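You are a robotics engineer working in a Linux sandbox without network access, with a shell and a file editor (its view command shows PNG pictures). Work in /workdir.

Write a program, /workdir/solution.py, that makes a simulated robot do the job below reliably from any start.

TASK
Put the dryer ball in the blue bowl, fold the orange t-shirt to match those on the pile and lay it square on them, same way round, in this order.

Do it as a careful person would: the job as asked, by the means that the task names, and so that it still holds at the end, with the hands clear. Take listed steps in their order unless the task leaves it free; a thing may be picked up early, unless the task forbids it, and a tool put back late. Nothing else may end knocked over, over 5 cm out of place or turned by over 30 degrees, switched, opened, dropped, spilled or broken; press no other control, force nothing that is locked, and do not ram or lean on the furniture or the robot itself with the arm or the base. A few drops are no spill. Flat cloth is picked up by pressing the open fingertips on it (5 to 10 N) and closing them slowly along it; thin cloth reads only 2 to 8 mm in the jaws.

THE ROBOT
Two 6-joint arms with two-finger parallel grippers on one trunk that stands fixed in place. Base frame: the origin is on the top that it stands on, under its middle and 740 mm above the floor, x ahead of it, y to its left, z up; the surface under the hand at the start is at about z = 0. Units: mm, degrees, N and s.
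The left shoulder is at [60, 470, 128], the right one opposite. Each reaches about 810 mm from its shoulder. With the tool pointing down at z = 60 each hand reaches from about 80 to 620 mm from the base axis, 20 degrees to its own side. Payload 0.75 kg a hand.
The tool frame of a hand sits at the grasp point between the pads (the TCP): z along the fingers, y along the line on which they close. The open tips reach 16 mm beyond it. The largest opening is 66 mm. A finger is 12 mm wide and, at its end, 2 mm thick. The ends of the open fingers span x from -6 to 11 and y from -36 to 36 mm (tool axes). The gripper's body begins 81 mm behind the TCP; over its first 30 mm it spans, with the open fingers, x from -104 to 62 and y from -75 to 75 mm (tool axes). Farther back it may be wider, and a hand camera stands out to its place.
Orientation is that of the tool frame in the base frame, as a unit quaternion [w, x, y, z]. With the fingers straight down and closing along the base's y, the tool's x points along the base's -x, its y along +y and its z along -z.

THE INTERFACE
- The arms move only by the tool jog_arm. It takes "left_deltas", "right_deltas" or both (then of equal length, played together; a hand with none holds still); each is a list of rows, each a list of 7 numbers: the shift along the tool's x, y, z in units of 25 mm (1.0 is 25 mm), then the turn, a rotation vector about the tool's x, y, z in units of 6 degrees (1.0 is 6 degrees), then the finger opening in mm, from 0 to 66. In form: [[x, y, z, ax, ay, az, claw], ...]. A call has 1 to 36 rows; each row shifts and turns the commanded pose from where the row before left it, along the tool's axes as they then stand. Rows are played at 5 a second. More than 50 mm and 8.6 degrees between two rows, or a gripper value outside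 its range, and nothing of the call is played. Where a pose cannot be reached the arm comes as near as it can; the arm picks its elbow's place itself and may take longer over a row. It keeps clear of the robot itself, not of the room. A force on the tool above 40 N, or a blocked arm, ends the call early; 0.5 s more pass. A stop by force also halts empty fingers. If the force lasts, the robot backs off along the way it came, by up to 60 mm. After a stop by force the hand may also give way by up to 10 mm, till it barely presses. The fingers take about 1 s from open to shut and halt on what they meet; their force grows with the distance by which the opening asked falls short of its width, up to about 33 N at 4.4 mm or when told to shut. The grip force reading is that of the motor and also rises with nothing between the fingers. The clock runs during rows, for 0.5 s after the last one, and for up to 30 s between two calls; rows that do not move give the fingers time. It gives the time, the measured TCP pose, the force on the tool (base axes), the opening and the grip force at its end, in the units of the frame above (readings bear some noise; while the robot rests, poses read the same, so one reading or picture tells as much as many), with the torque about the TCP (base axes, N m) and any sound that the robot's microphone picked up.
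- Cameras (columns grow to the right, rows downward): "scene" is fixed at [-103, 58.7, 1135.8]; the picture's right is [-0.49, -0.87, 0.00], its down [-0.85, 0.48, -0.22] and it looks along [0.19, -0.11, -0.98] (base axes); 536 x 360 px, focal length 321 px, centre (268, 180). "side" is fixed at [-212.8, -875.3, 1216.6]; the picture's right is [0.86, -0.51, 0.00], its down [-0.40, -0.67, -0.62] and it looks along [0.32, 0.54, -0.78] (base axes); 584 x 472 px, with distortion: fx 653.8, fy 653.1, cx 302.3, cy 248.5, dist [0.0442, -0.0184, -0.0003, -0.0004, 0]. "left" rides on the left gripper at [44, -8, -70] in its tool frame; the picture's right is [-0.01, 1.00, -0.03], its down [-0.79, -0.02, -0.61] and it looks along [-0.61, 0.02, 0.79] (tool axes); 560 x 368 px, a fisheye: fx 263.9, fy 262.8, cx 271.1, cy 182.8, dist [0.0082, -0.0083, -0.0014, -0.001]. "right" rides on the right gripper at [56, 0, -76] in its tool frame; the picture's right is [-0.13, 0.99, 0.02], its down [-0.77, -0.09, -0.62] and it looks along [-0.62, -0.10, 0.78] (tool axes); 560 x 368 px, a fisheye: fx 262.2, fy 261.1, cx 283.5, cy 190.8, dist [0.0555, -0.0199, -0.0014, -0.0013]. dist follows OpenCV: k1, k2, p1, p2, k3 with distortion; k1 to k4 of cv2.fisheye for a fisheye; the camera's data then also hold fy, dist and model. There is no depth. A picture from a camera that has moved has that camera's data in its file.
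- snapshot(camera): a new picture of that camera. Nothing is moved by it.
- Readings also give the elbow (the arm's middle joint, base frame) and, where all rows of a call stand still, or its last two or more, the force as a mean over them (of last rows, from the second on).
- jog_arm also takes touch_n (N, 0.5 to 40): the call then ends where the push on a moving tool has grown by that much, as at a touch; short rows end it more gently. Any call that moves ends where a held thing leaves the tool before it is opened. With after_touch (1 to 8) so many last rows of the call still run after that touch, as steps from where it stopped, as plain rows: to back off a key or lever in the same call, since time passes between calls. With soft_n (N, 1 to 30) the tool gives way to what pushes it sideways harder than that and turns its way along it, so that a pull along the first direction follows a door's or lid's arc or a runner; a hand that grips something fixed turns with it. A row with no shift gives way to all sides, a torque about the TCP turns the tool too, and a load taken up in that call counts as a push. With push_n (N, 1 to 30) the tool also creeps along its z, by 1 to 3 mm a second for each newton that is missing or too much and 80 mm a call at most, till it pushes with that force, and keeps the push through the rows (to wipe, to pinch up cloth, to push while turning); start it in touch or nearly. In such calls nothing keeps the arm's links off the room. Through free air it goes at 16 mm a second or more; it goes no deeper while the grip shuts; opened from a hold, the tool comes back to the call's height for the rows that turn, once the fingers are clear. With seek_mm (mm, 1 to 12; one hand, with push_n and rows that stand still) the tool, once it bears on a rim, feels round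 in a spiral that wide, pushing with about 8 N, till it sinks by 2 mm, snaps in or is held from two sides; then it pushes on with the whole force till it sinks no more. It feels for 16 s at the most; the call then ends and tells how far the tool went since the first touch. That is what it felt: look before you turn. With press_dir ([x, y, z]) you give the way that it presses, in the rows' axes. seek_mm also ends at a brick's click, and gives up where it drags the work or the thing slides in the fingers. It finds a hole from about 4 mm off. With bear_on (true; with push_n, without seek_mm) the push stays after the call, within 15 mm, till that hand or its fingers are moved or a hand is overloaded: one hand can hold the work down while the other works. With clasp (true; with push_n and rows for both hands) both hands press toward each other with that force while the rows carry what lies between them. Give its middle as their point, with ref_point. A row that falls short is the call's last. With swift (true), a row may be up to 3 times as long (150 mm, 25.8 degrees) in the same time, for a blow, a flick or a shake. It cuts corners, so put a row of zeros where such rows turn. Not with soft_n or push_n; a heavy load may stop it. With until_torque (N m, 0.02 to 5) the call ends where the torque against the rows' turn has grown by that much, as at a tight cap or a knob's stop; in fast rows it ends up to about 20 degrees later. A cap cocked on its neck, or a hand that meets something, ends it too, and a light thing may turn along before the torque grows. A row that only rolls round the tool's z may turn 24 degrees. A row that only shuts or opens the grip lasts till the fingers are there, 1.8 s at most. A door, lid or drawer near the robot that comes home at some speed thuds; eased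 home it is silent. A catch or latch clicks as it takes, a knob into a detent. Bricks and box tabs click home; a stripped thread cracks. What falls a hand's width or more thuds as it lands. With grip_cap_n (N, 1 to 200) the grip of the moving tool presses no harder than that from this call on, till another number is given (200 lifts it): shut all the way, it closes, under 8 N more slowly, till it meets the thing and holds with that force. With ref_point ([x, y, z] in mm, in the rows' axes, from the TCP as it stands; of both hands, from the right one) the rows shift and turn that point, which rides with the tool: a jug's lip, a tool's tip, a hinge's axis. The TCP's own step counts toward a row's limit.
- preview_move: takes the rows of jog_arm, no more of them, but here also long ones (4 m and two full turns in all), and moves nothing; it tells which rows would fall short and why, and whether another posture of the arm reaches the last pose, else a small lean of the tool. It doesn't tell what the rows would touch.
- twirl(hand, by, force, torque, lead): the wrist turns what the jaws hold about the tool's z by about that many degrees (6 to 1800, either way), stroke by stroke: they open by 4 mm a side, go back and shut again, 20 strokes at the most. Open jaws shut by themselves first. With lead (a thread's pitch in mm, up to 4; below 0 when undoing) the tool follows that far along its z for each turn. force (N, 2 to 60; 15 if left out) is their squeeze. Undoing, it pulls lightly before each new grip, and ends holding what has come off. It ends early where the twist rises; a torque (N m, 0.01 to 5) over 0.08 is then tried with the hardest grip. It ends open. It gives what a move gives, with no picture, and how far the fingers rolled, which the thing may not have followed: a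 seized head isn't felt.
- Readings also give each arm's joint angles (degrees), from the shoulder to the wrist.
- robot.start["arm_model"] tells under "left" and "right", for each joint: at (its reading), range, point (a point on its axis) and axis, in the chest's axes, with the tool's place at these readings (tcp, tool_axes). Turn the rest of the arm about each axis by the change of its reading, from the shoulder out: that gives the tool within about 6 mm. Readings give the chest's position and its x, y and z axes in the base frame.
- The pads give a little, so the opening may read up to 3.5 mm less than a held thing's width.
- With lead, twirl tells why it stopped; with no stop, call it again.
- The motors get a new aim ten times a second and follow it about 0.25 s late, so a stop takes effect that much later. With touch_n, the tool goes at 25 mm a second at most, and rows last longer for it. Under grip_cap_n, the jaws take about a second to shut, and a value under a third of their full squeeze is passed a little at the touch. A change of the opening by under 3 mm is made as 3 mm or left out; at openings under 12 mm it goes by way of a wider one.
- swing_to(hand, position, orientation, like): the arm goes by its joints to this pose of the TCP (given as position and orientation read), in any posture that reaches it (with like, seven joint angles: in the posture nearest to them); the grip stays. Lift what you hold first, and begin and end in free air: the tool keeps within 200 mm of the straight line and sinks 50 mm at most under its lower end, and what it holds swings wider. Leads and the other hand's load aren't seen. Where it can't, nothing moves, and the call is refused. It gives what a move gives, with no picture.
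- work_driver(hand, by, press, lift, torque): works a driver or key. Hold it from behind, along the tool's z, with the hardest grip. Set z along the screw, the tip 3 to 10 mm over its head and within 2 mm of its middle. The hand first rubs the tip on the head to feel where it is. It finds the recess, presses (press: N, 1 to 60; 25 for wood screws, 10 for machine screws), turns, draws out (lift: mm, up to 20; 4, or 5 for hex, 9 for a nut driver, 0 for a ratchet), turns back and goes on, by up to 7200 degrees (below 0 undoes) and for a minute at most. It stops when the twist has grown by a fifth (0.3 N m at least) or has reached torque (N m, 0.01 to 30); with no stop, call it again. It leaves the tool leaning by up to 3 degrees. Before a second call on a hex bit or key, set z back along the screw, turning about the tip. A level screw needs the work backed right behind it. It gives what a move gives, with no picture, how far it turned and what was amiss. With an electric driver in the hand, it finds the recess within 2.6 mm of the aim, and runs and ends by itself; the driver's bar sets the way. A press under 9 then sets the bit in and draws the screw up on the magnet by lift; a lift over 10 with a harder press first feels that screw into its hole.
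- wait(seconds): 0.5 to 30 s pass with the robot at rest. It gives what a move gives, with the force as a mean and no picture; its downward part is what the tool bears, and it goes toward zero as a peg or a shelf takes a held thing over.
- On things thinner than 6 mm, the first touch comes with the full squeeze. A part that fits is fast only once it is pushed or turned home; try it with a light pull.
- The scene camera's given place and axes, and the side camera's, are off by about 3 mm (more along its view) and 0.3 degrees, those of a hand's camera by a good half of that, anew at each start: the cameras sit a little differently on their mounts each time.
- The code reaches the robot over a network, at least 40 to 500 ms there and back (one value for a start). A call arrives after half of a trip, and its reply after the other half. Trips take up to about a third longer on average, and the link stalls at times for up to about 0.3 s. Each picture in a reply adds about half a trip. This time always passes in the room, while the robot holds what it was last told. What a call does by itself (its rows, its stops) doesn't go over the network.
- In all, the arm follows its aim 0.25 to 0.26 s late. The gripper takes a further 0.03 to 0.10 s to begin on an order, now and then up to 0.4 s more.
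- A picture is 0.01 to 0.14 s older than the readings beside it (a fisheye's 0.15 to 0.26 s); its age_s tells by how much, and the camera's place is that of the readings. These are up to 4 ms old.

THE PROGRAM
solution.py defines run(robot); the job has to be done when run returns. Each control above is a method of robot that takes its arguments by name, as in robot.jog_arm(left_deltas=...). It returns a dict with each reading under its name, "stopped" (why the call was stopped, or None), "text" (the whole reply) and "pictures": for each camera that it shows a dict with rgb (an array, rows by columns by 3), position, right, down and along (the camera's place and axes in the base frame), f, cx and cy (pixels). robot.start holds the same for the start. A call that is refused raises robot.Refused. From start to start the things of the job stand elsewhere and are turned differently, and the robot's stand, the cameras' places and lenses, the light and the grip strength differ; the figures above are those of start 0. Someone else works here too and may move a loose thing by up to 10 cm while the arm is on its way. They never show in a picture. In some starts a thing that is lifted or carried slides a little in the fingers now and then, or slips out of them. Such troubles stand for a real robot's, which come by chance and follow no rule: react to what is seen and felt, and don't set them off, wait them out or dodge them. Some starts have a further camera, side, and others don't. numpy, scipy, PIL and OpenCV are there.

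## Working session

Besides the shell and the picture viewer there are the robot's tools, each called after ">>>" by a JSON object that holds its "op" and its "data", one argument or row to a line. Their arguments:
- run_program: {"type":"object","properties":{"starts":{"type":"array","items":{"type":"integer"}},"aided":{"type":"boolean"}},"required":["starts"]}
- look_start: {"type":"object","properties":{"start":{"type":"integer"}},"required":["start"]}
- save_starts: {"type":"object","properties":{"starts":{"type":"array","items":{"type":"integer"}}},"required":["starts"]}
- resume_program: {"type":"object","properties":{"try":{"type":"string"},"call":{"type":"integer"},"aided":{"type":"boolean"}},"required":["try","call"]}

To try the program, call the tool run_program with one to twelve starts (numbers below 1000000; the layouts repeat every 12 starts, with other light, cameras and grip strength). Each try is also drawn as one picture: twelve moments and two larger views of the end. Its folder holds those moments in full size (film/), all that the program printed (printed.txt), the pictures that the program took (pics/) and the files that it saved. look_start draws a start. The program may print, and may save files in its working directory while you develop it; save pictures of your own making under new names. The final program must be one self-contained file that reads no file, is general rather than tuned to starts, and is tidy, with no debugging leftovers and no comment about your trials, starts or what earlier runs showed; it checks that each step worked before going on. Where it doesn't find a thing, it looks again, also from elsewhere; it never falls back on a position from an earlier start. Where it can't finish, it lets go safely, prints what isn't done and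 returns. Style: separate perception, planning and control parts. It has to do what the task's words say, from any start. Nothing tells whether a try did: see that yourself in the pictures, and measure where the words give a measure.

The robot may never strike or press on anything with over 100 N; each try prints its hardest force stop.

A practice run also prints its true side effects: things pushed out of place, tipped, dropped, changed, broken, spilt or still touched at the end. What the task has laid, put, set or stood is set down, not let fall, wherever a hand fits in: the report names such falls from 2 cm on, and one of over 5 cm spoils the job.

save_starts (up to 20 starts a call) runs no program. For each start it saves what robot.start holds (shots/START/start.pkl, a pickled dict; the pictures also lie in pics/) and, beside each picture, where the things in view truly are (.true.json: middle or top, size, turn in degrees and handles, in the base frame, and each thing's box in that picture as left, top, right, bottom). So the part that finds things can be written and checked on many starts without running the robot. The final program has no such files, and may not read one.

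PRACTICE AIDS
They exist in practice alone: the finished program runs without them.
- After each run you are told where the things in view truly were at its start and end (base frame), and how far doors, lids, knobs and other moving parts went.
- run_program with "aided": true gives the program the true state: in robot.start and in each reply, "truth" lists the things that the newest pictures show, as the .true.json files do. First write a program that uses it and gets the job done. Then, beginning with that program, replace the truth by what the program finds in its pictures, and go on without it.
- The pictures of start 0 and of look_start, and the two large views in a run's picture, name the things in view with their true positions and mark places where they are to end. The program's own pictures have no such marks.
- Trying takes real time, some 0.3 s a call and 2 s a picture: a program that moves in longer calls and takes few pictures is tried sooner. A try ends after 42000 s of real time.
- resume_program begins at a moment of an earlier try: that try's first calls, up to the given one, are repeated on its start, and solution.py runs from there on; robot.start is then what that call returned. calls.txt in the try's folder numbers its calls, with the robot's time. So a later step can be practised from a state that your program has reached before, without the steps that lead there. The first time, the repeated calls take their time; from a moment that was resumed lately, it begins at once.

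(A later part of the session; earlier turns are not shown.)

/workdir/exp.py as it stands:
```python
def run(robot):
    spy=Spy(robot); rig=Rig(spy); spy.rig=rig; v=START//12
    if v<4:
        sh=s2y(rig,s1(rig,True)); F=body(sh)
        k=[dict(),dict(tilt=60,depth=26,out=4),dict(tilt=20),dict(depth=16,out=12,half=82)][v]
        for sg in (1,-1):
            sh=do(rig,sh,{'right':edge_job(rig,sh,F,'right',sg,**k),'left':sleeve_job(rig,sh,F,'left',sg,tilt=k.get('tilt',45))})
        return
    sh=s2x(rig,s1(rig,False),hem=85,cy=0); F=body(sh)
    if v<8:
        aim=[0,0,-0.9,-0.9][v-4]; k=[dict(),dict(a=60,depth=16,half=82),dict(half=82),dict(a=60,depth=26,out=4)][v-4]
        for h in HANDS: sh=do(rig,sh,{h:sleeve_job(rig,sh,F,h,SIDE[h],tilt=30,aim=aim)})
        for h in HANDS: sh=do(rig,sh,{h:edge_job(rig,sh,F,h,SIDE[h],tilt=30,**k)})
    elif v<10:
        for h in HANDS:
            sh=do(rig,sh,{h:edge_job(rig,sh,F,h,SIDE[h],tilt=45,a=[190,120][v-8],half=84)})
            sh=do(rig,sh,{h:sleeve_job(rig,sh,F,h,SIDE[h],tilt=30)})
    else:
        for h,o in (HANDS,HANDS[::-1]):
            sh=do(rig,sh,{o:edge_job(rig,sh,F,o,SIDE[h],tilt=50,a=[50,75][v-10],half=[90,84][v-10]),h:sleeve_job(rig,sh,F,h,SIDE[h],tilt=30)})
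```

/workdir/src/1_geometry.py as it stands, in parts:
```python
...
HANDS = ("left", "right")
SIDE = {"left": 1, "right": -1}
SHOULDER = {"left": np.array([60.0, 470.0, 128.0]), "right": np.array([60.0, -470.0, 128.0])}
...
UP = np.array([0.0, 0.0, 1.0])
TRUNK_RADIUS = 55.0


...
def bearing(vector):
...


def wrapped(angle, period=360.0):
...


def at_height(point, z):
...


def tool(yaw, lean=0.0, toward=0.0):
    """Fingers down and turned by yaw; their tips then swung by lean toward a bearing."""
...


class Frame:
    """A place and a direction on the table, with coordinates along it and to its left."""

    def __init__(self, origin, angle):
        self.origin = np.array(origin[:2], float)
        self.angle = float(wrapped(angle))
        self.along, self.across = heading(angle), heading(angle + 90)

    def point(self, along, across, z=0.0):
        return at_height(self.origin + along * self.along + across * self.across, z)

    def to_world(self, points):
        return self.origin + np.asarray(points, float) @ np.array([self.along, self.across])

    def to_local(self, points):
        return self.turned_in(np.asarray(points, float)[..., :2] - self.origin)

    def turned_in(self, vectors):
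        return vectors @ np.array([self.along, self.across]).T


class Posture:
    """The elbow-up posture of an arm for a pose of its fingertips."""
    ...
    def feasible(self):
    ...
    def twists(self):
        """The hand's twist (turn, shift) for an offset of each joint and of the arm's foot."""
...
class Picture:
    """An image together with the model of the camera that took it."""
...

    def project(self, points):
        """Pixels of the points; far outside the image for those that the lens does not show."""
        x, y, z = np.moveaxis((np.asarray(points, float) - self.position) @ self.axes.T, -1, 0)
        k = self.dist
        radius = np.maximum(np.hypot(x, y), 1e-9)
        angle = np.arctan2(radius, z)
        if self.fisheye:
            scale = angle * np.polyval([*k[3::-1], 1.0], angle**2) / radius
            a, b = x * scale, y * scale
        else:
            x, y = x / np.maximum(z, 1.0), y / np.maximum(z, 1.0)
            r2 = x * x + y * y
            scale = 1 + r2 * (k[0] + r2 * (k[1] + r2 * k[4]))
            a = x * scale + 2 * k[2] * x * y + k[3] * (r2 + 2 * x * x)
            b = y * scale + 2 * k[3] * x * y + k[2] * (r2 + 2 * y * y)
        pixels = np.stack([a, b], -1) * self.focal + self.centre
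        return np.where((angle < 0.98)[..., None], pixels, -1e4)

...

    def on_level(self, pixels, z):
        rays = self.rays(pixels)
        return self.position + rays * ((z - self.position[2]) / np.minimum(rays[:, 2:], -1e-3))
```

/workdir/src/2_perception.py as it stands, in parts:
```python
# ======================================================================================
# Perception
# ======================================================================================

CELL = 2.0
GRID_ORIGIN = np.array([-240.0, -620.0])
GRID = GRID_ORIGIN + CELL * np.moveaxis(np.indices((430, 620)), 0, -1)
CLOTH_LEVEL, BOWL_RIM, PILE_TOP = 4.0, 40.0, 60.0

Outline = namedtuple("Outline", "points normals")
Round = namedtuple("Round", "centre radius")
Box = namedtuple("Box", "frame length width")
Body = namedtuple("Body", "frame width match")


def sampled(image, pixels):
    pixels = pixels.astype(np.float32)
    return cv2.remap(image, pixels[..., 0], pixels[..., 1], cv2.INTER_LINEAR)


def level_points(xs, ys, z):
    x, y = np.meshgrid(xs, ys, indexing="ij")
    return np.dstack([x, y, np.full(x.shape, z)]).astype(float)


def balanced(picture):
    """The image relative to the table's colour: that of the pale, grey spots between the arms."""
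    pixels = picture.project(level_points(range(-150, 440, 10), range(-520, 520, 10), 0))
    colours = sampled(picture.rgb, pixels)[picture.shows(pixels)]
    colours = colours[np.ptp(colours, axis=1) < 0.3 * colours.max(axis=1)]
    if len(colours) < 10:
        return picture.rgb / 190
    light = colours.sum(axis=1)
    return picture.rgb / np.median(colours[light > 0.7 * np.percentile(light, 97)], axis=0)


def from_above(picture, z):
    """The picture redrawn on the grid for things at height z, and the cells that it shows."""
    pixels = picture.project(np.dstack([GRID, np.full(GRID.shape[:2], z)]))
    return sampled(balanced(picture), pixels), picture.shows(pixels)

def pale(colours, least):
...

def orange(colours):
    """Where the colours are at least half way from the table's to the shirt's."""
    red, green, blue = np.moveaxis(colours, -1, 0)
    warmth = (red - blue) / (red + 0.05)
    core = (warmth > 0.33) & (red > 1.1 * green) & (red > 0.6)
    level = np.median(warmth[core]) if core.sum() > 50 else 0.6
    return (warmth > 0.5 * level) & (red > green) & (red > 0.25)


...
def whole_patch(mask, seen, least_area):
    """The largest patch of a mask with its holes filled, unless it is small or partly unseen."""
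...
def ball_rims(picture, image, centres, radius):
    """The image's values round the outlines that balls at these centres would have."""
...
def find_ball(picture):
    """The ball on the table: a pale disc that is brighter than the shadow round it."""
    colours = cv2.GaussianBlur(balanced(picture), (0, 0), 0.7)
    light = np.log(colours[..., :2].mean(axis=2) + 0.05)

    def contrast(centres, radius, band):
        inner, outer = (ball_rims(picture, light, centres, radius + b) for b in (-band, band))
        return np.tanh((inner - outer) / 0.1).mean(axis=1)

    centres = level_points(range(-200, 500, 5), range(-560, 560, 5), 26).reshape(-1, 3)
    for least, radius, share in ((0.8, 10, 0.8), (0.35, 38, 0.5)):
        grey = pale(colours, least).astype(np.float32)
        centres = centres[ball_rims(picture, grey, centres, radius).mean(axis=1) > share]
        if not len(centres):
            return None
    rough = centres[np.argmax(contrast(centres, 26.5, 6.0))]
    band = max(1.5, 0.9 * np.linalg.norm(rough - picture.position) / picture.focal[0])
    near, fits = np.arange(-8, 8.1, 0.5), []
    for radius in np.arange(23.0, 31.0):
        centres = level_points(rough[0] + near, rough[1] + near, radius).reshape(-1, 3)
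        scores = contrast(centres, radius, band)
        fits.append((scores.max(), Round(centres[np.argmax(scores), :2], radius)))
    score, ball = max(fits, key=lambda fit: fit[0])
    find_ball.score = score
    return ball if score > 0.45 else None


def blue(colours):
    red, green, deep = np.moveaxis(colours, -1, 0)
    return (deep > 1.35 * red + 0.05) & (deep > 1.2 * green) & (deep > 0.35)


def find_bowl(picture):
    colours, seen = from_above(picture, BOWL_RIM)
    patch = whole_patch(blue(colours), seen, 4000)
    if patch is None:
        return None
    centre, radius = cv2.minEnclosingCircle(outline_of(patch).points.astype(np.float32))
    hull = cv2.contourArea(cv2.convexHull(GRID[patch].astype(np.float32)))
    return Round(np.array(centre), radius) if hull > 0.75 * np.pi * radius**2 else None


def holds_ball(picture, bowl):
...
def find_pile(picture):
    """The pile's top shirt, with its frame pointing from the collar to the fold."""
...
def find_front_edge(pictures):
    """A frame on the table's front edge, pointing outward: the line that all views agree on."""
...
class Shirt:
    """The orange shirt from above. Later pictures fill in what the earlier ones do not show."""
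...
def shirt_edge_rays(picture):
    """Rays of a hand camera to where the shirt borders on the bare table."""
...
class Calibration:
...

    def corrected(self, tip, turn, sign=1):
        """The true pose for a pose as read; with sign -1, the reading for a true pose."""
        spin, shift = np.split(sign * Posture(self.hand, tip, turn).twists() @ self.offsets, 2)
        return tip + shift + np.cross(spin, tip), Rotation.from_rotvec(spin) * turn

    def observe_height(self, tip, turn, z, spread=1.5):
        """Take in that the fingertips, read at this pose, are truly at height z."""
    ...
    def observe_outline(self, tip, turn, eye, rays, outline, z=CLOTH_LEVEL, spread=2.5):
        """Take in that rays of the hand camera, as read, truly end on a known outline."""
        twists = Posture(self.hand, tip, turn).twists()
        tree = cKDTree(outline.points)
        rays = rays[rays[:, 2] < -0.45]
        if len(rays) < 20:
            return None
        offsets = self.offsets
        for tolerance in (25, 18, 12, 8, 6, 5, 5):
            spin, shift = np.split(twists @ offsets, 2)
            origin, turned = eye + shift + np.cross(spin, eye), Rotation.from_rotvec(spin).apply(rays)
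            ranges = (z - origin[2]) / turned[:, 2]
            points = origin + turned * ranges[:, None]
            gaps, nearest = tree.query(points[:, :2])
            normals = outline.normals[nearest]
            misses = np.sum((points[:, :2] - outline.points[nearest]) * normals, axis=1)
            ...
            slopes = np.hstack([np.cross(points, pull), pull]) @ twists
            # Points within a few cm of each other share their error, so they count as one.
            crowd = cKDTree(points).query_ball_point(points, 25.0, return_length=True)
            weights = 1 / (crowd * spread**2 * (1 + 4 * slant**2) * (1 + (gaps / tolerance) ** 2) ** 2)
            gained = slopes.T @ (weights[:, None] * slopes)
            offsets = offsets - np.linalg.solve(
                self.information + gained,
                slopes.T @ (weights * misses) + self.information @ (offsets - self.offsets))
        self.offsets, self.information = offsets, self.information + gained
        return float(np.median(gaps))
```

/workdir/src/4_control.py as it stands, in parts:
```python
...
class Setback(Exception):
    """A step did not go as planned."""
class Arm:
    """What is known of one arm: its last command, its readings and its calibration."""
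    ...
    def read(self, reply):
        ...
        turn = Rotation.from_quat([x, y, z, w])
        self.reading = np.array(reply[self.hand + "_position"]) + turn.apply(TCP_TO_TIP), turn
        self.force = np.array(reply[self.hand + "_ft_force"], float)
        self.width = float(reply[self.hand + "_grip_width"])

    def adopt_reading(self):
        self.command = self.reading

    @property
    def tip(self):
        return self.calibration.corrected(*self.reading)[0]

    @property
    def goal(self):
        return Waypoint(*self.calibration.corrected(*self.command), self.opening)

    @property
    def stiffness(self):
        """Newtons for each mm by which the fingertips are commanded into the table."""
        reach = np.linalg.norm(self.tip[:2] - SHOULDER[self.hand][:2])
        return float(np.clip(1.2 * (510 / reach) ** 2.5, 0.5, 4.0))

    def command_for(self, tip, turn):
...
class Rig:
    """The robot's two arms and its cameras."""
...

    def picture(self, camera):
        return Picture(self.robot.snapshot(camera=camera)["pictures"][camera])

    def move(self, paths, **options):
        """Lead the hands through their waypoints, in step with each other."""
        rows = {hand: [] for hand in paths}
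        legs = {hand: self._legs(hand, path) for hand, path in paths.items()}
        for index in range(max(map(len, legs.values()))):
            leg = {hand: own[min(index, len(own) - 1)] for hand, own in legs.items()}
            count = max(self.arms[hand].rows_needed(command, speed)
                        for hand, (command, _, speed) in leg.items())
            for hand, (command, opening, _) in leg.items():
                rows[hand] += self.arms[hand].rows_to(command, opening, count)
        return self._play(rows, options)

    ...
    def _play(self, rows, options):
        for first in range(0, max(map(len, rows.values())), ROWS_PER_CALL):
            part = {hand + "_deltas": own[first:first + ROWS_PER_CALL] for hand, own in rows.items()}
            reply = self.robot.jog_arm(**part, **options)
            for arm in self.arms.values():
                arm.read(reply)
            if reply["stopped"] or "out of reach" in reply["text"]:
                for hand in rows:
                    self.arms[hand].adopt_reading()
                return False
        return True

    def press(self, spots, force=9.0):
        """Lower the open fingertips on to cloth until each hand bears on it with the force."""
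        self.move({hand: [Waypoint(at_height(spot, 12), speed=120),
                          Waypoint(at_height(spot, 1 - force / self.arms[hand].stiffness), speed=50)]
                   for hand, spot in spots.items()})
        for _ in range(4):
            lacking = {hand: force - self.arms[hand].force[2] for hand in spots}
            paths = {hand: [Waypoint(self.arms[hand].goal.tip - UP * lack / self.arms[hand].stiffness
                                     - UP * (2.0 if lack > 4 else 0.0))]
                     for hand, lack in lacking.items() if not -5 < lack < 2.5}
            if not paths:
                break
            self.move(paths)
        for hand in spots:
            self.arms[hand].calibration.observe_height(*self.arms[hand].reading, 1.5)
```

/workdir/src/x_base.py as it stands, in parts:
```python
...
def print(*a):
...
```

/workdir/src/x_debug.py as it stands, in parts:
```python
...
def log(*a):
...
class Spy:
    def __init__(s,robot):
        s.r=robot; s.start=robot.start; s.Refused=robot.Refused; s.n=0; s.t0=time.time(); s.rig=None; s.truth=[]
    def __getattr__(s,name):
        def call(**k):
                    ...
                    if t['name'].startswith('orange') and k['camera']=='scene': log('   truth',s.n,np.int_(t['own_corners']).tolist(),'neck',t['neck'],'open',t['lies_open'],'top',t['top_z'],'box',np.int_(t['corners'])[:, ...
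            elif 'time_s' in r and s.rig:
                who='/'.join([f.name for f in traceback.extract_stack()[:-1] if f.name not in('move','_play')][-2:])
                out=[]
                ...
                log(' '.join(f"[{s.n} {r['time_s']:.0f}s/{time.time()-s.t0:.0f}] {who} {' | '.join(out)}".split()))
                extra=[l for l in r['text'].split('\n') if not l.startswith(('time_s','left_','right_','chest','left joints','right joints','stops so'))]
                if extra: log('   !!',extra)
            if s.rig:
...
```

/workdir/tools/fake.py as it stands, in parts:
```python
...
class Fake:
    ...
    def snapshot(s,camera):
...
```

```bash
cd /workdir && python - <<'E'
s=open('src/1_geometry.py').read()
s=s.replace('''TRUNK_RADIUS = 55.0
''','''TRUNK_RADIUS, ARM_FOOT_RADIUS = 55.0, 100.0
''')
s=s.replace('''class Frame:''','''def yaw_of(turn):
    x, y, _, _ = turn.as_quat()
    return wrapped(-2 * np.degrees(np.arctan2(x, y)))


def reach(hand, points):
    return np.linalg.norm(np.asarray(points)[..., :2] - SHOULDER[hand][:2], axis=-1)


def reach_bearing(hand, point):
    return bearing(np.asarray(point)[:2] - SHOULDER[hand][:2])


class Frame:''')
s=s.replace('''    def project(self, points):''','''    def displace(self, spin, shift):
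        self.position = self.position + shift + np.cross(spin, self.position)
        self.axes = Rotation.from_rotvec(spin).apply(self.axes)

    def project(self, points):''')
a=s.index('    def on_level'); s=s[:a].rstrip()+'\n\n\n'
open('src/1_geometry.py','w').write(s)

s=open('src/2_perception.py').read()
a=s.index('    centres = level_points(range(-200, 500, 5)'); b=s.index('def blue(')
s=s[:a]+'''    def best_fit(rough):
        band = max(1.5, 1.1 * np.linalg.norm(rough - picture.position) / picture.focal[0])
        near, fits = np.arange(-7, 7.1, 0.7), []
        for radius in np.arange(23.0, 31.0):
            centres = level_points(rough[0] + near, rough[1] + near, radius).reshape(-1, 3)
            scores = contrast(centres, radius, band)
            fits.append((scores.max(), Round(centres[np.argmax(scores), :2], radius)))
        return max(fits, key=lambda fit: fit[0])

    centres = level_points(range(-220, 500, 5), range(-560, 560, 5), 26).reshape(-1, 3)
    for fitting, radius, share in ((pale(colours, 0.8), 10, 0.8), (pale(colours, 0.35), 38, 0.5),
                                   (~teal(colours), 38, 0.9)):
        shares = ball_rims(picture, fitting.astype(np.float32), centres, radius).mean(axis=1)
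        centres = centres[shares > share]
        if not len(centres):
            return None
    centres, fits = centres[np.argsort(-contrast(centres, 26.5, 6.0))], []
    while len(centres) and len(fits) < 4:
        fits.append(best_fit(centres[0]))
        centres = centres[np.linalg.norm(centres - centres[0], axis=1) > 25]
    score, ball = max(fits, key=lambda fit: fit[0])
    log("   ball", round(float(score), 2), ball)
    return ball if score > 0.75 else None


'''+s[b:]
s=s.replace('''def blue(colours):
    red, green, deep = np.moveaxis(colours, -1, 0)
    return (deep > 1.35 * red + 0.05) & (deep > 1.2 * green) & (deep > 0.35)


''','')
s=s.replace('''def orange(colours):''','''def deep_blue(colours):
    red, green, blue = np.moveaxis(colours, -1, 0)
    return (blue > 1.35 * red + 0.05) & (blue > 1.2 * green) & (blue > 0.35)


def teal(colours):
    red, green, blue = np.moveaxis(colours, -1, 0)
    return (green > 1.3 * red + 0.05) & (blue > 1.2 * red) & (blue < 1.3 * green)


def orange(colours):''').replace('whole_patch(blue(colours)','whole_patch(deep_blue(colours)')
s=s.replace('''    red, green, deep = np.moveaxis(colours, -1, 0)
    teal = (green > 1.3 * red + 0.05) & (deep > 1.2 * red) & (deep < 1.3 * green)
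    stack = whole_patch(teal, seen, 30000)
    if stack is None:
        return None
    top = whole_patch(stack & (green > 0.75 * np.median(green[stack & teal])), seen, 28000)
''','''    stack = whole_patch(teal(colours), seen, 30000)
    if stack is None:
        return None
    light = colours[..., 1]
    top = whole_patch(stack & (light > 0.75 * np.median(light[stack])), seen, 28000)
''')
s=s.replace('''    def corrected(self, tip, turn, sign=1):
        """The true pose for a pose as read; with sign -1, the reading for a true pose."""
        spin, shift = np.split(sign * Posture(self.hand, tip, turn).twists() @ self.offsets, 2)
''','''    def error(self, tip, turn):
        """The turn about the origin and the shift that lead from a reading to the true pose."""
        return (Posture(self.hand, tip, turn).twists() @ self.offsets).reshape(2, 3)

    def corrected(self, tip, turn, sign=1):
        """The true pose for a pose as read; with sign -1, the reading for a true pose."""
        spin, shift = sign * self.error(tip, turn)
''')
s=s.replace('''        if len(rays) < 20:
            return None
''','''        if len(rays) < 20:
            return
''').replace('''        self.offsets, self.information = offsets, self.information + gained
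        return float(np.median(gaps))
''','''        log("   cal", self.hand, round(np.median(gaps), 1), np.degrees(offsets[:6]), offsets[6:])
        if np.median(gaps) < 5:
            self.offsets, self.information = offsets, self.information + gained
''')
open('src/2_perception.py','w').write(s.rstrip()+'\n\n\n')

open('src/3_planning.py','w').write('''# ======================================================================================
# Planning
# ======================================================================================

WIDE_OPEN = 66.0
TRAVEL_HEIGHT = 110.0

Waypoint = namedtuple("Waypoint", "tip turn opening speed", defaults=(None, None, None, 220.0))
Grip = namedtuple("Grip", "spot yaw opening slide", defaults=((0.0, 0.0),))


def nearest_hand(point):
    return min(HANDS, key=lambda hand: reach(hand, point))


def yaw_closing_along(hand, point, direction, roll=0.0):
    """Of the two yaws that close the fingers along a bearing, the one nearer to a wrist roll."""
    wanted = reach_bearing(hand, point) + roll
    return wanted + wrapped(direction - 90 - wanted, 180)


def parked(hand):
    tip = SHOULDER[hand] + [280, 30 * SIDE[hand], 70]
    return Waypoint(tip, tool(reach_bearing(hand, tip)))


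def viewpoint(hand, point, height=380.0):
    """A pose from which the hand's camera sees a point from above, past the fingers."""
    for roll in (90, 120, 150):
        yaw = reach_bearing(hand, point) + SIDE[hand] * roll
        turn = tool(yaw, 45, yaw + 180)
        tip = at_height(point, height) + turn.apply([-50.0, 0.0, 88.0])
        if Posture(hand, tip, turn).feasible():
            break
    return Waypoint(tip, turn, WIDE_OPEN)


def route(hand, start, goal, height=TRAVEL_HEIGHT):
    """Up, across and down again; in front of the trunk, and without winding the wrist up."""
    first, last = (at_height(end.tip, max(end.tip[2], height)) for end in (start, goal))
    middle = (first + last) / 2
    if first[1] * last[1] < 0:
        middle[0] = max(middle[0], 170)
    roll = np.mean([wrapped(yaw_of(end.turn) - reach_bearing(hand, end.tip)) for end in (start, goal)])
    return [Waypoint(first, speed=goal.speed),
            Waypoint(middle, tool(reach_bearing(hand, middle) + roll), goal.opening, goal.speed),
            goal._replace(tip=last), goal._replace(speed=min(goal.speed, 170))]


class Room:
    """The free room on the table."""

    def __init__(self, edge, bowl, pile):
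        self.edge = edge
        rounds = [bowl, Round(np.zeros(2), TRUNK_RADIUS),
                  *(Round(SHOULDER[hand][:2], ARM_FOOT_RADIUS) for hand in HANDS)]
        self.centres, self.radii = (np.array(part) for part in zip(*rounds))
        self.pile = pile

    def clearance(self, points):
        """The distance to the nearest thing that stands on the table; negative inside it."""
        rounds = np.linalg.norm(points[..., None, :] - self.centres, axis=-1) - self.radii
        beyond = np.abs(self.pile.frame.to_local(points)) - np.array(self.pile[1:]) / 2 - 8
        pile = np.linalg.norm(np.maximum(beyond, 0), axis=-1) + np.minimum(beyond.max(axis=-1), 0)
        return np.minimum(rounds.min(axis=-1), pile)

    def overhang(self, points):
        return self.edge.to_local(points)[..., 0]

    def handover_spot(self, shirt):
        """A free spot that both hands reach."""
        free = np.minimum.reduce([self.clearance(GRID), -self.overhang(GRID) - 20, GRID[..., 0] - 60,
                                  CELL * ndimage.distance_transform_edt(~shirt.mask)])
        stretch = np.maximum(*(reach(hand, GRID) for hand in HANDS))
        merit = np.minimum(free, 65) - 0.02 * stretch - 0.4 * np.maximum(stretch - 570, 0)
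        return GRID[np.unravel_index(np.argmax(merit), merit.shape)]


''')

s=open('src/4_control.py').read()
s=s.replace('''        reach = np.linalg.norm(self.tip[:2] - SHOULDER[self.hand][:2])
        return float(np.clip(1.2 * (510 / reach) ** 2.5, 0.5, 4.0))''','''        return float(np.clip(1.2 * (510 / reach(self.hand, self.tip)) ** 2.5, 0.5, 4.0))''')
s=s.replace('''    @property
    def stiffness''','''    @property
    def lag(self):
        """How far sideways the fingertips have come to rest from their command."""
        return np.clip((self.reading[0] - self.command[0])[:2], -6, 6)

    @property
    def stiffness''')
a=s.index('    def picture(self'); b=s.index('    def move(')
s=s[:a]+'''    def picture(self, camera, outline=None, z=CLOTH_LEVEL, spread=2.5):
        """A new picture. A hand camera first calibrates its arm on the shirt's outline, if given."""
        picture = Picture(self.robot.snapshot(camera=camera)["pictures"][camera])
        arm = self.arms.get(camera)
        if arm and outline:
            arm.calibration.observe_outline(*arm.reading, picture.position, shirt_edge_rays(picture),
                                            outline, z, spread)
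        if arm:
            picture.displace(*arm.calibration.error(*arm.reading))
        return picture

    def travel(self, goals, height=TRAVEL_HEIGHT):
        self.move({hand: route(hand, self.arms[hand].goal, goal, height)
                   for hand, goal in goals.items()})

    def park(self):
        goals = {hand: parked(hand) for hand, arm in self.arms.items()
                 if np.linalg.norm(arm.tip - parked(hand).tip) > 30}
        if goals:
            self.travel(goals)

'''+s[b:]
s=s.replace('''        return self._play(rows, options)''','''        self._play(rows, options)''')
s=s.replace('''                return False
        return True
''','''                raise Setback(f"a move was cut short ({reply['stopped'] or 'out of reach'})")
''')
a=s.index('    def press(')
s=s[:a]+'''    def press(self, spots, level=1.0, force=9.0):
        """Lower the fingertips to a surface at about this level until each hand bears on it."""
        paths = {}
        for hand, spot in spots.items():
            arm = self.arms[hand]
            aim = np.asarray(spot)[:2] - arm.lag
            paths[hand] = [Waypoint(at_height(aim, arm.goal.tip[2] - 4), speed=60),
                           Waypoint(at_height(aim, level + 12), speed=120),
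                           Waypoint(at_height(aim, level - force / arm.stiffness), speed=50)]
        for _ in range(6):
            self.move(paths)
            lacking = {hand: force - self.arms[hand].force[2] for hand in spots}
            paths = {hand: [Waypoint(self.arms[hand].goal.tip
                                     - UP * (lack / self.arms[hand].stiffness + 1.5 * (lack > 4)))]
                     for hand, lack in lacking.items() if not -7 < lack < 2.5}
            if not paths:
                return
        raise Setback("the fingertips did not come to rest on the surface")

    def feel_table(self, hand, spot):
        """Touch the bare table gently, to learn its height for this arm."""
        arm = self.arms[hand]
        self.travel({hand: Waypoint(at_height(spot, 24), tool(reach_bearing(hand, spot)), 20.0)})
        idle = arm.force[2]
        for z in np.arange(14.0, -40.0, -min(4.0, 8 / arm.stiffness)):
            self.move({hand: [Waypoint(at_height(spot, z), speed=50)]})
            if arm.force[2] > idle + 6:
                arm.calibration.observe_height(*arm.reading, 0.0)
                return
        raise Setback("the table was not felt")


'''
open('src/4_control.py','w').write(s)

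open('src/5_task.py','w').write('''# ======================================================================================
# The job
# ======================================================================================

LOOKOUTS = [(300, 330), (60, 230), (280, 40), (280, -360), (80, -200), (280, -100)]
BALL_GRIP, FULL_GRIP = 14, 200


class Job:
    """The steps of the job; each one looks first and checks its result."""

    def __init__(self, robot):
        self.rig = Rig(robot)
        self.arms = self.rig.arms
        self.room = None

    # ---- looking ---------------------------------------------------------------------

    def search(self, finder, name, side):
        """Find a thing in the scene picture, else from above with the hands, one side first."""
        self.rig.park()
        found = finder(self.rig.picture("scene"))
        for spot in sorted(LOOKOUTS, key=lambda spot: -side * spot[1]):
            if found is None:
                hand = nearest_hand(spot)
                self.rig.travel({hand: viewpoint(hand, spot)})
                found = finder(self.rig.picture(hand))
                self.rig.park()
        if found is None:
            raise Setback(f"{name} was not found")
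        log("found", name, found)
        return found

    def look_at_shirt(self, z=CLOTH_LEVEL):
        """The shirt in the scene picture, filled in by the hand cameras where it is hidden."""
        self.rig.park()
        pictures = [self.rig.picture("scene")]
        shirt = Shirt(pictures, z)
        for lookout in LOOKOUTS:
            if shirt.area > 8000 and (len(shirt.cut_off) < 40 or len(pictures) > 2):
                return shirt
            spot = np.median(shirt.cut_off, axis=0) if len(shirt.cut_off) >= 40 else lookout
            hand = nearest_hand(spot)
            self.rig.travel({hand: viewpoint(hand, np.clip(spot, (170, -400), (330, 400)))})
            pictures.append(self.rig.picture(hand, shirt.outline, z, spread=5.0))
            self.rig.park()
            shirt = Shirt(pictures, z)
        raise Setback("the orange t-shirt was not found")

    def survey(self):
        pile = self.search(find_pile, "the pile", 1)
        bowl = self.search(find_bowl, "the blue bowl", -1)
        self.room = Room(find_front_edge([self.rig.picture("scene")]), bowl, pile)

    # ---- the ball --------------------------------------------------------------------

    def put_ball_in_bowl(self):
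        bowl = self.search(find_bowl, "the blue bowl", -1)
        ball = self.search(find_ball, "the dryer ball", 1)
        hand = nearest_hand(bowl.centre)
        if reach(hand, ball.centre) > 640:
            other = nearest_hand(ball.centre)
            spot = self.room.handover_spot(self.look_at_shirt())
            self.pick_ball(other, ball)
            self.carry_ball(other, spot)
            self.set_ball_down(other, spot, 0.0)
            ball = self.search(find_ball, "the dryer ball", 1)
        self.pick_ball(hand, ball)
        self.carry_ball(hand, bowl.centre)
        self.rig.picture(hand); self.rig.picture("scene")
        self.set_ball_down(hand, bowl.centre, 3.0)

    def pick_ball(self, hand, ball):
        arm = self.arms[hand]
        for _ in range(4):
            yaw = reach_bearing(hand, ball.centre)
            turn = tool(yaw, -np.clip((200 - reach(hand, ball.centre)) / 4, 0, 20), yaw)
            self.rig.travel({hand: Waypoint(at_height(ball.centre, 72), turn, WIDE_OPEN)}, 95)
            ball = find_ball(self.rig.picture(hand))
            if ball is None:
                raise Setback("the dryer ball is no longer where it was")
            if np.linalg.norm(ball.centre - arm.tip[:2]) < 20:
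                break
        spot = ball.centre - arm.lag
        self.rig.move({hand: [Waypoint(at_height(spot, 62), speed=50),
                              Waypoint(at_height(spot, ball.radius - 16), speed=70)]})
        self.rig.move({hand: [Waypoint(opening=0.0)] * 2}, grip_cap_n=BALL_GRIP)
        if arm.width < 40:
            raise Setback("the fingers missed the dryer ball")

    def carry_ball(self, hand, spot):
        goal = Waypoint(at_height(spot, 70), tool(reach_bearing(hand, spot)), speed=130)
        self.rig.travel({hand: goal}, 100)
        if self.arms[hand].width < 35:
            raise Setback("the dryer ball slipped out")

    def set_ball_down(self, hand, spot, level):
        self.rig.press({hand: spot}, level + 12, force=8.0)
        self.rig.move({hand: [Waypoint(opening=WIDE_OPEN)] * 2}, grip_cap_n=FULL_GRIP)
        self.rig.move({hand: [Waypoint(self.arms[hand].goal.tip + 60 * UP, speed=80)]})

''')
s=open('src/x_debug.py').read()
s=s.replace("""            elif 'time_s' in r and s.rig:""","""                    if t['name']=='dryer ball' and np.linalg.norm(np.subtract(t['centre'],s.ball))>1: s.ball=t['centre']; log('   true ball',t['centre'])
            elif 'time_s' in r and s.rig:""").replace("s.truth=[]\n","s.truth=[]; s.ball=(0,0,0)\n",1).replace("if f.name not in('move','_play')","if f.name not in('move','_play','travel')").replace("if not l.startswith(","if l and not l.startswith(")
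s+='''
Frame.__repr__=lambda f:f'F({f.origin},{f.angle:.1f})'
def spied(robot):
    spy=Spy(robot); job=Job(spy); spy.rig=job.rig; return job
'''
open('src/x_debug.py','w').write(s)
open('mk','w').write('#!/bin/sh\ncd /workdir; cat src/[1-5]_*.py src/x_debug.py exp.py > solution.py; date\n')
open('exp.py','w').write('''
def run(robot):
    j=spied(robot); rig=j.rig
    j.survey(); log('edge',j.room.edge)
    sh=j.look_at_shirt(); spot=j.room.handover_spot(sh); log('spot',spot)
    for h in HANDS:
        rig.feel_table(h,spot); rig.park()
    try: j.put_ball_in_bowl()
    except Setback as e: print(e); rig.move({h:[Waypoint(opening=66)] for h in HANDS})
    b=j.search(find_bowl,'bowl',-1); print(holds_ball(rig.picture('scene'),b))
    for a,b in zip(LOOKOUTS[:3],LOOKOUTS[:2:-1]):
        rig.travel({'left':viewpoint('left',a),'right':viewpoint('right',b)})
        for h in HANDS:
            p=rig.picture(h,sh.outline,15,6); log('view',h,find_pile(p),find_bowl(p))
    rig.park()
''')
E
./mk; cd /tmp/t; cat > t.py <<'E'
import sys,glob,os; sys.path.insert(0,'/workdir/tools')
from fake import *
import solution as S, traceback
if os.path.exists('log.txt'): os.remove('log.txt')
for y in (0,50,-120): print(S.yaw_of(S.tool(y,40,70)))
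S.find_ball0=S.find_ball; S.find_ball=lambda p:S.find_ball0(p) or S.Round(np.array([56.,201]),26)
S.Arm.width=property(lambda s:50,lambda s,v:None)
S.run(Fake(1,[]))
E
python t.py; grep -v "^\[" log.txt; tail -3 log.txt
```

```text
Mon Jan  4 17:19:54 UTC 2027
0.0
50.0
-119.99999999999999
False
found the pile Box(frame=F([292.1 292.1],7.1), length=np.float64(215.41229911402976), width=np.float64(177.8757368664395))
found the blue bowl Round(centre=array([ 238.5, -402.2]), radius=56.26719665527344)
edge F([451.9 -43.5],-5.5)
spot [346.   0.]
found the blue bowl Round(centre=array([ 238.5, -402.2]), radius=56.26719665527344)
   ball 0.97 Round(centre=array([ 57.2, 200.7]), radius=np.float64(27.0))
found the dryer ball Round(centre=array([ 57.2, 200.7]), radius=np.float64(27.0))
   ball 0.97 Round(centre=array([ 57.2, 200.7]), radius=np.float64(27.0))
found the dryer ball Round(centre=array([ 57.2, 200.7]), radius=np.float64(27.0))
found bowl Round(centre=array([ 238.5, -402.2]), radius=56.26719665527344)
view left None None
view right None None
view left None None
view right None None
view left None None
view right None None
view left None None
view right None None
[55 82s/3] run/park l[340 500 198] e[0 0 0] F[0 0 0] w50 L0 | r[ 340 -500 198] e[0 0 0] F[0 0 0] w50 L0/workdir/solution.py:868: RuntimeWarning: invalid value encountered in arccos
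  a.read(r); lean=np.degrees(np.arccos(-a.reading[1].as_matrix()[2,2]))
```

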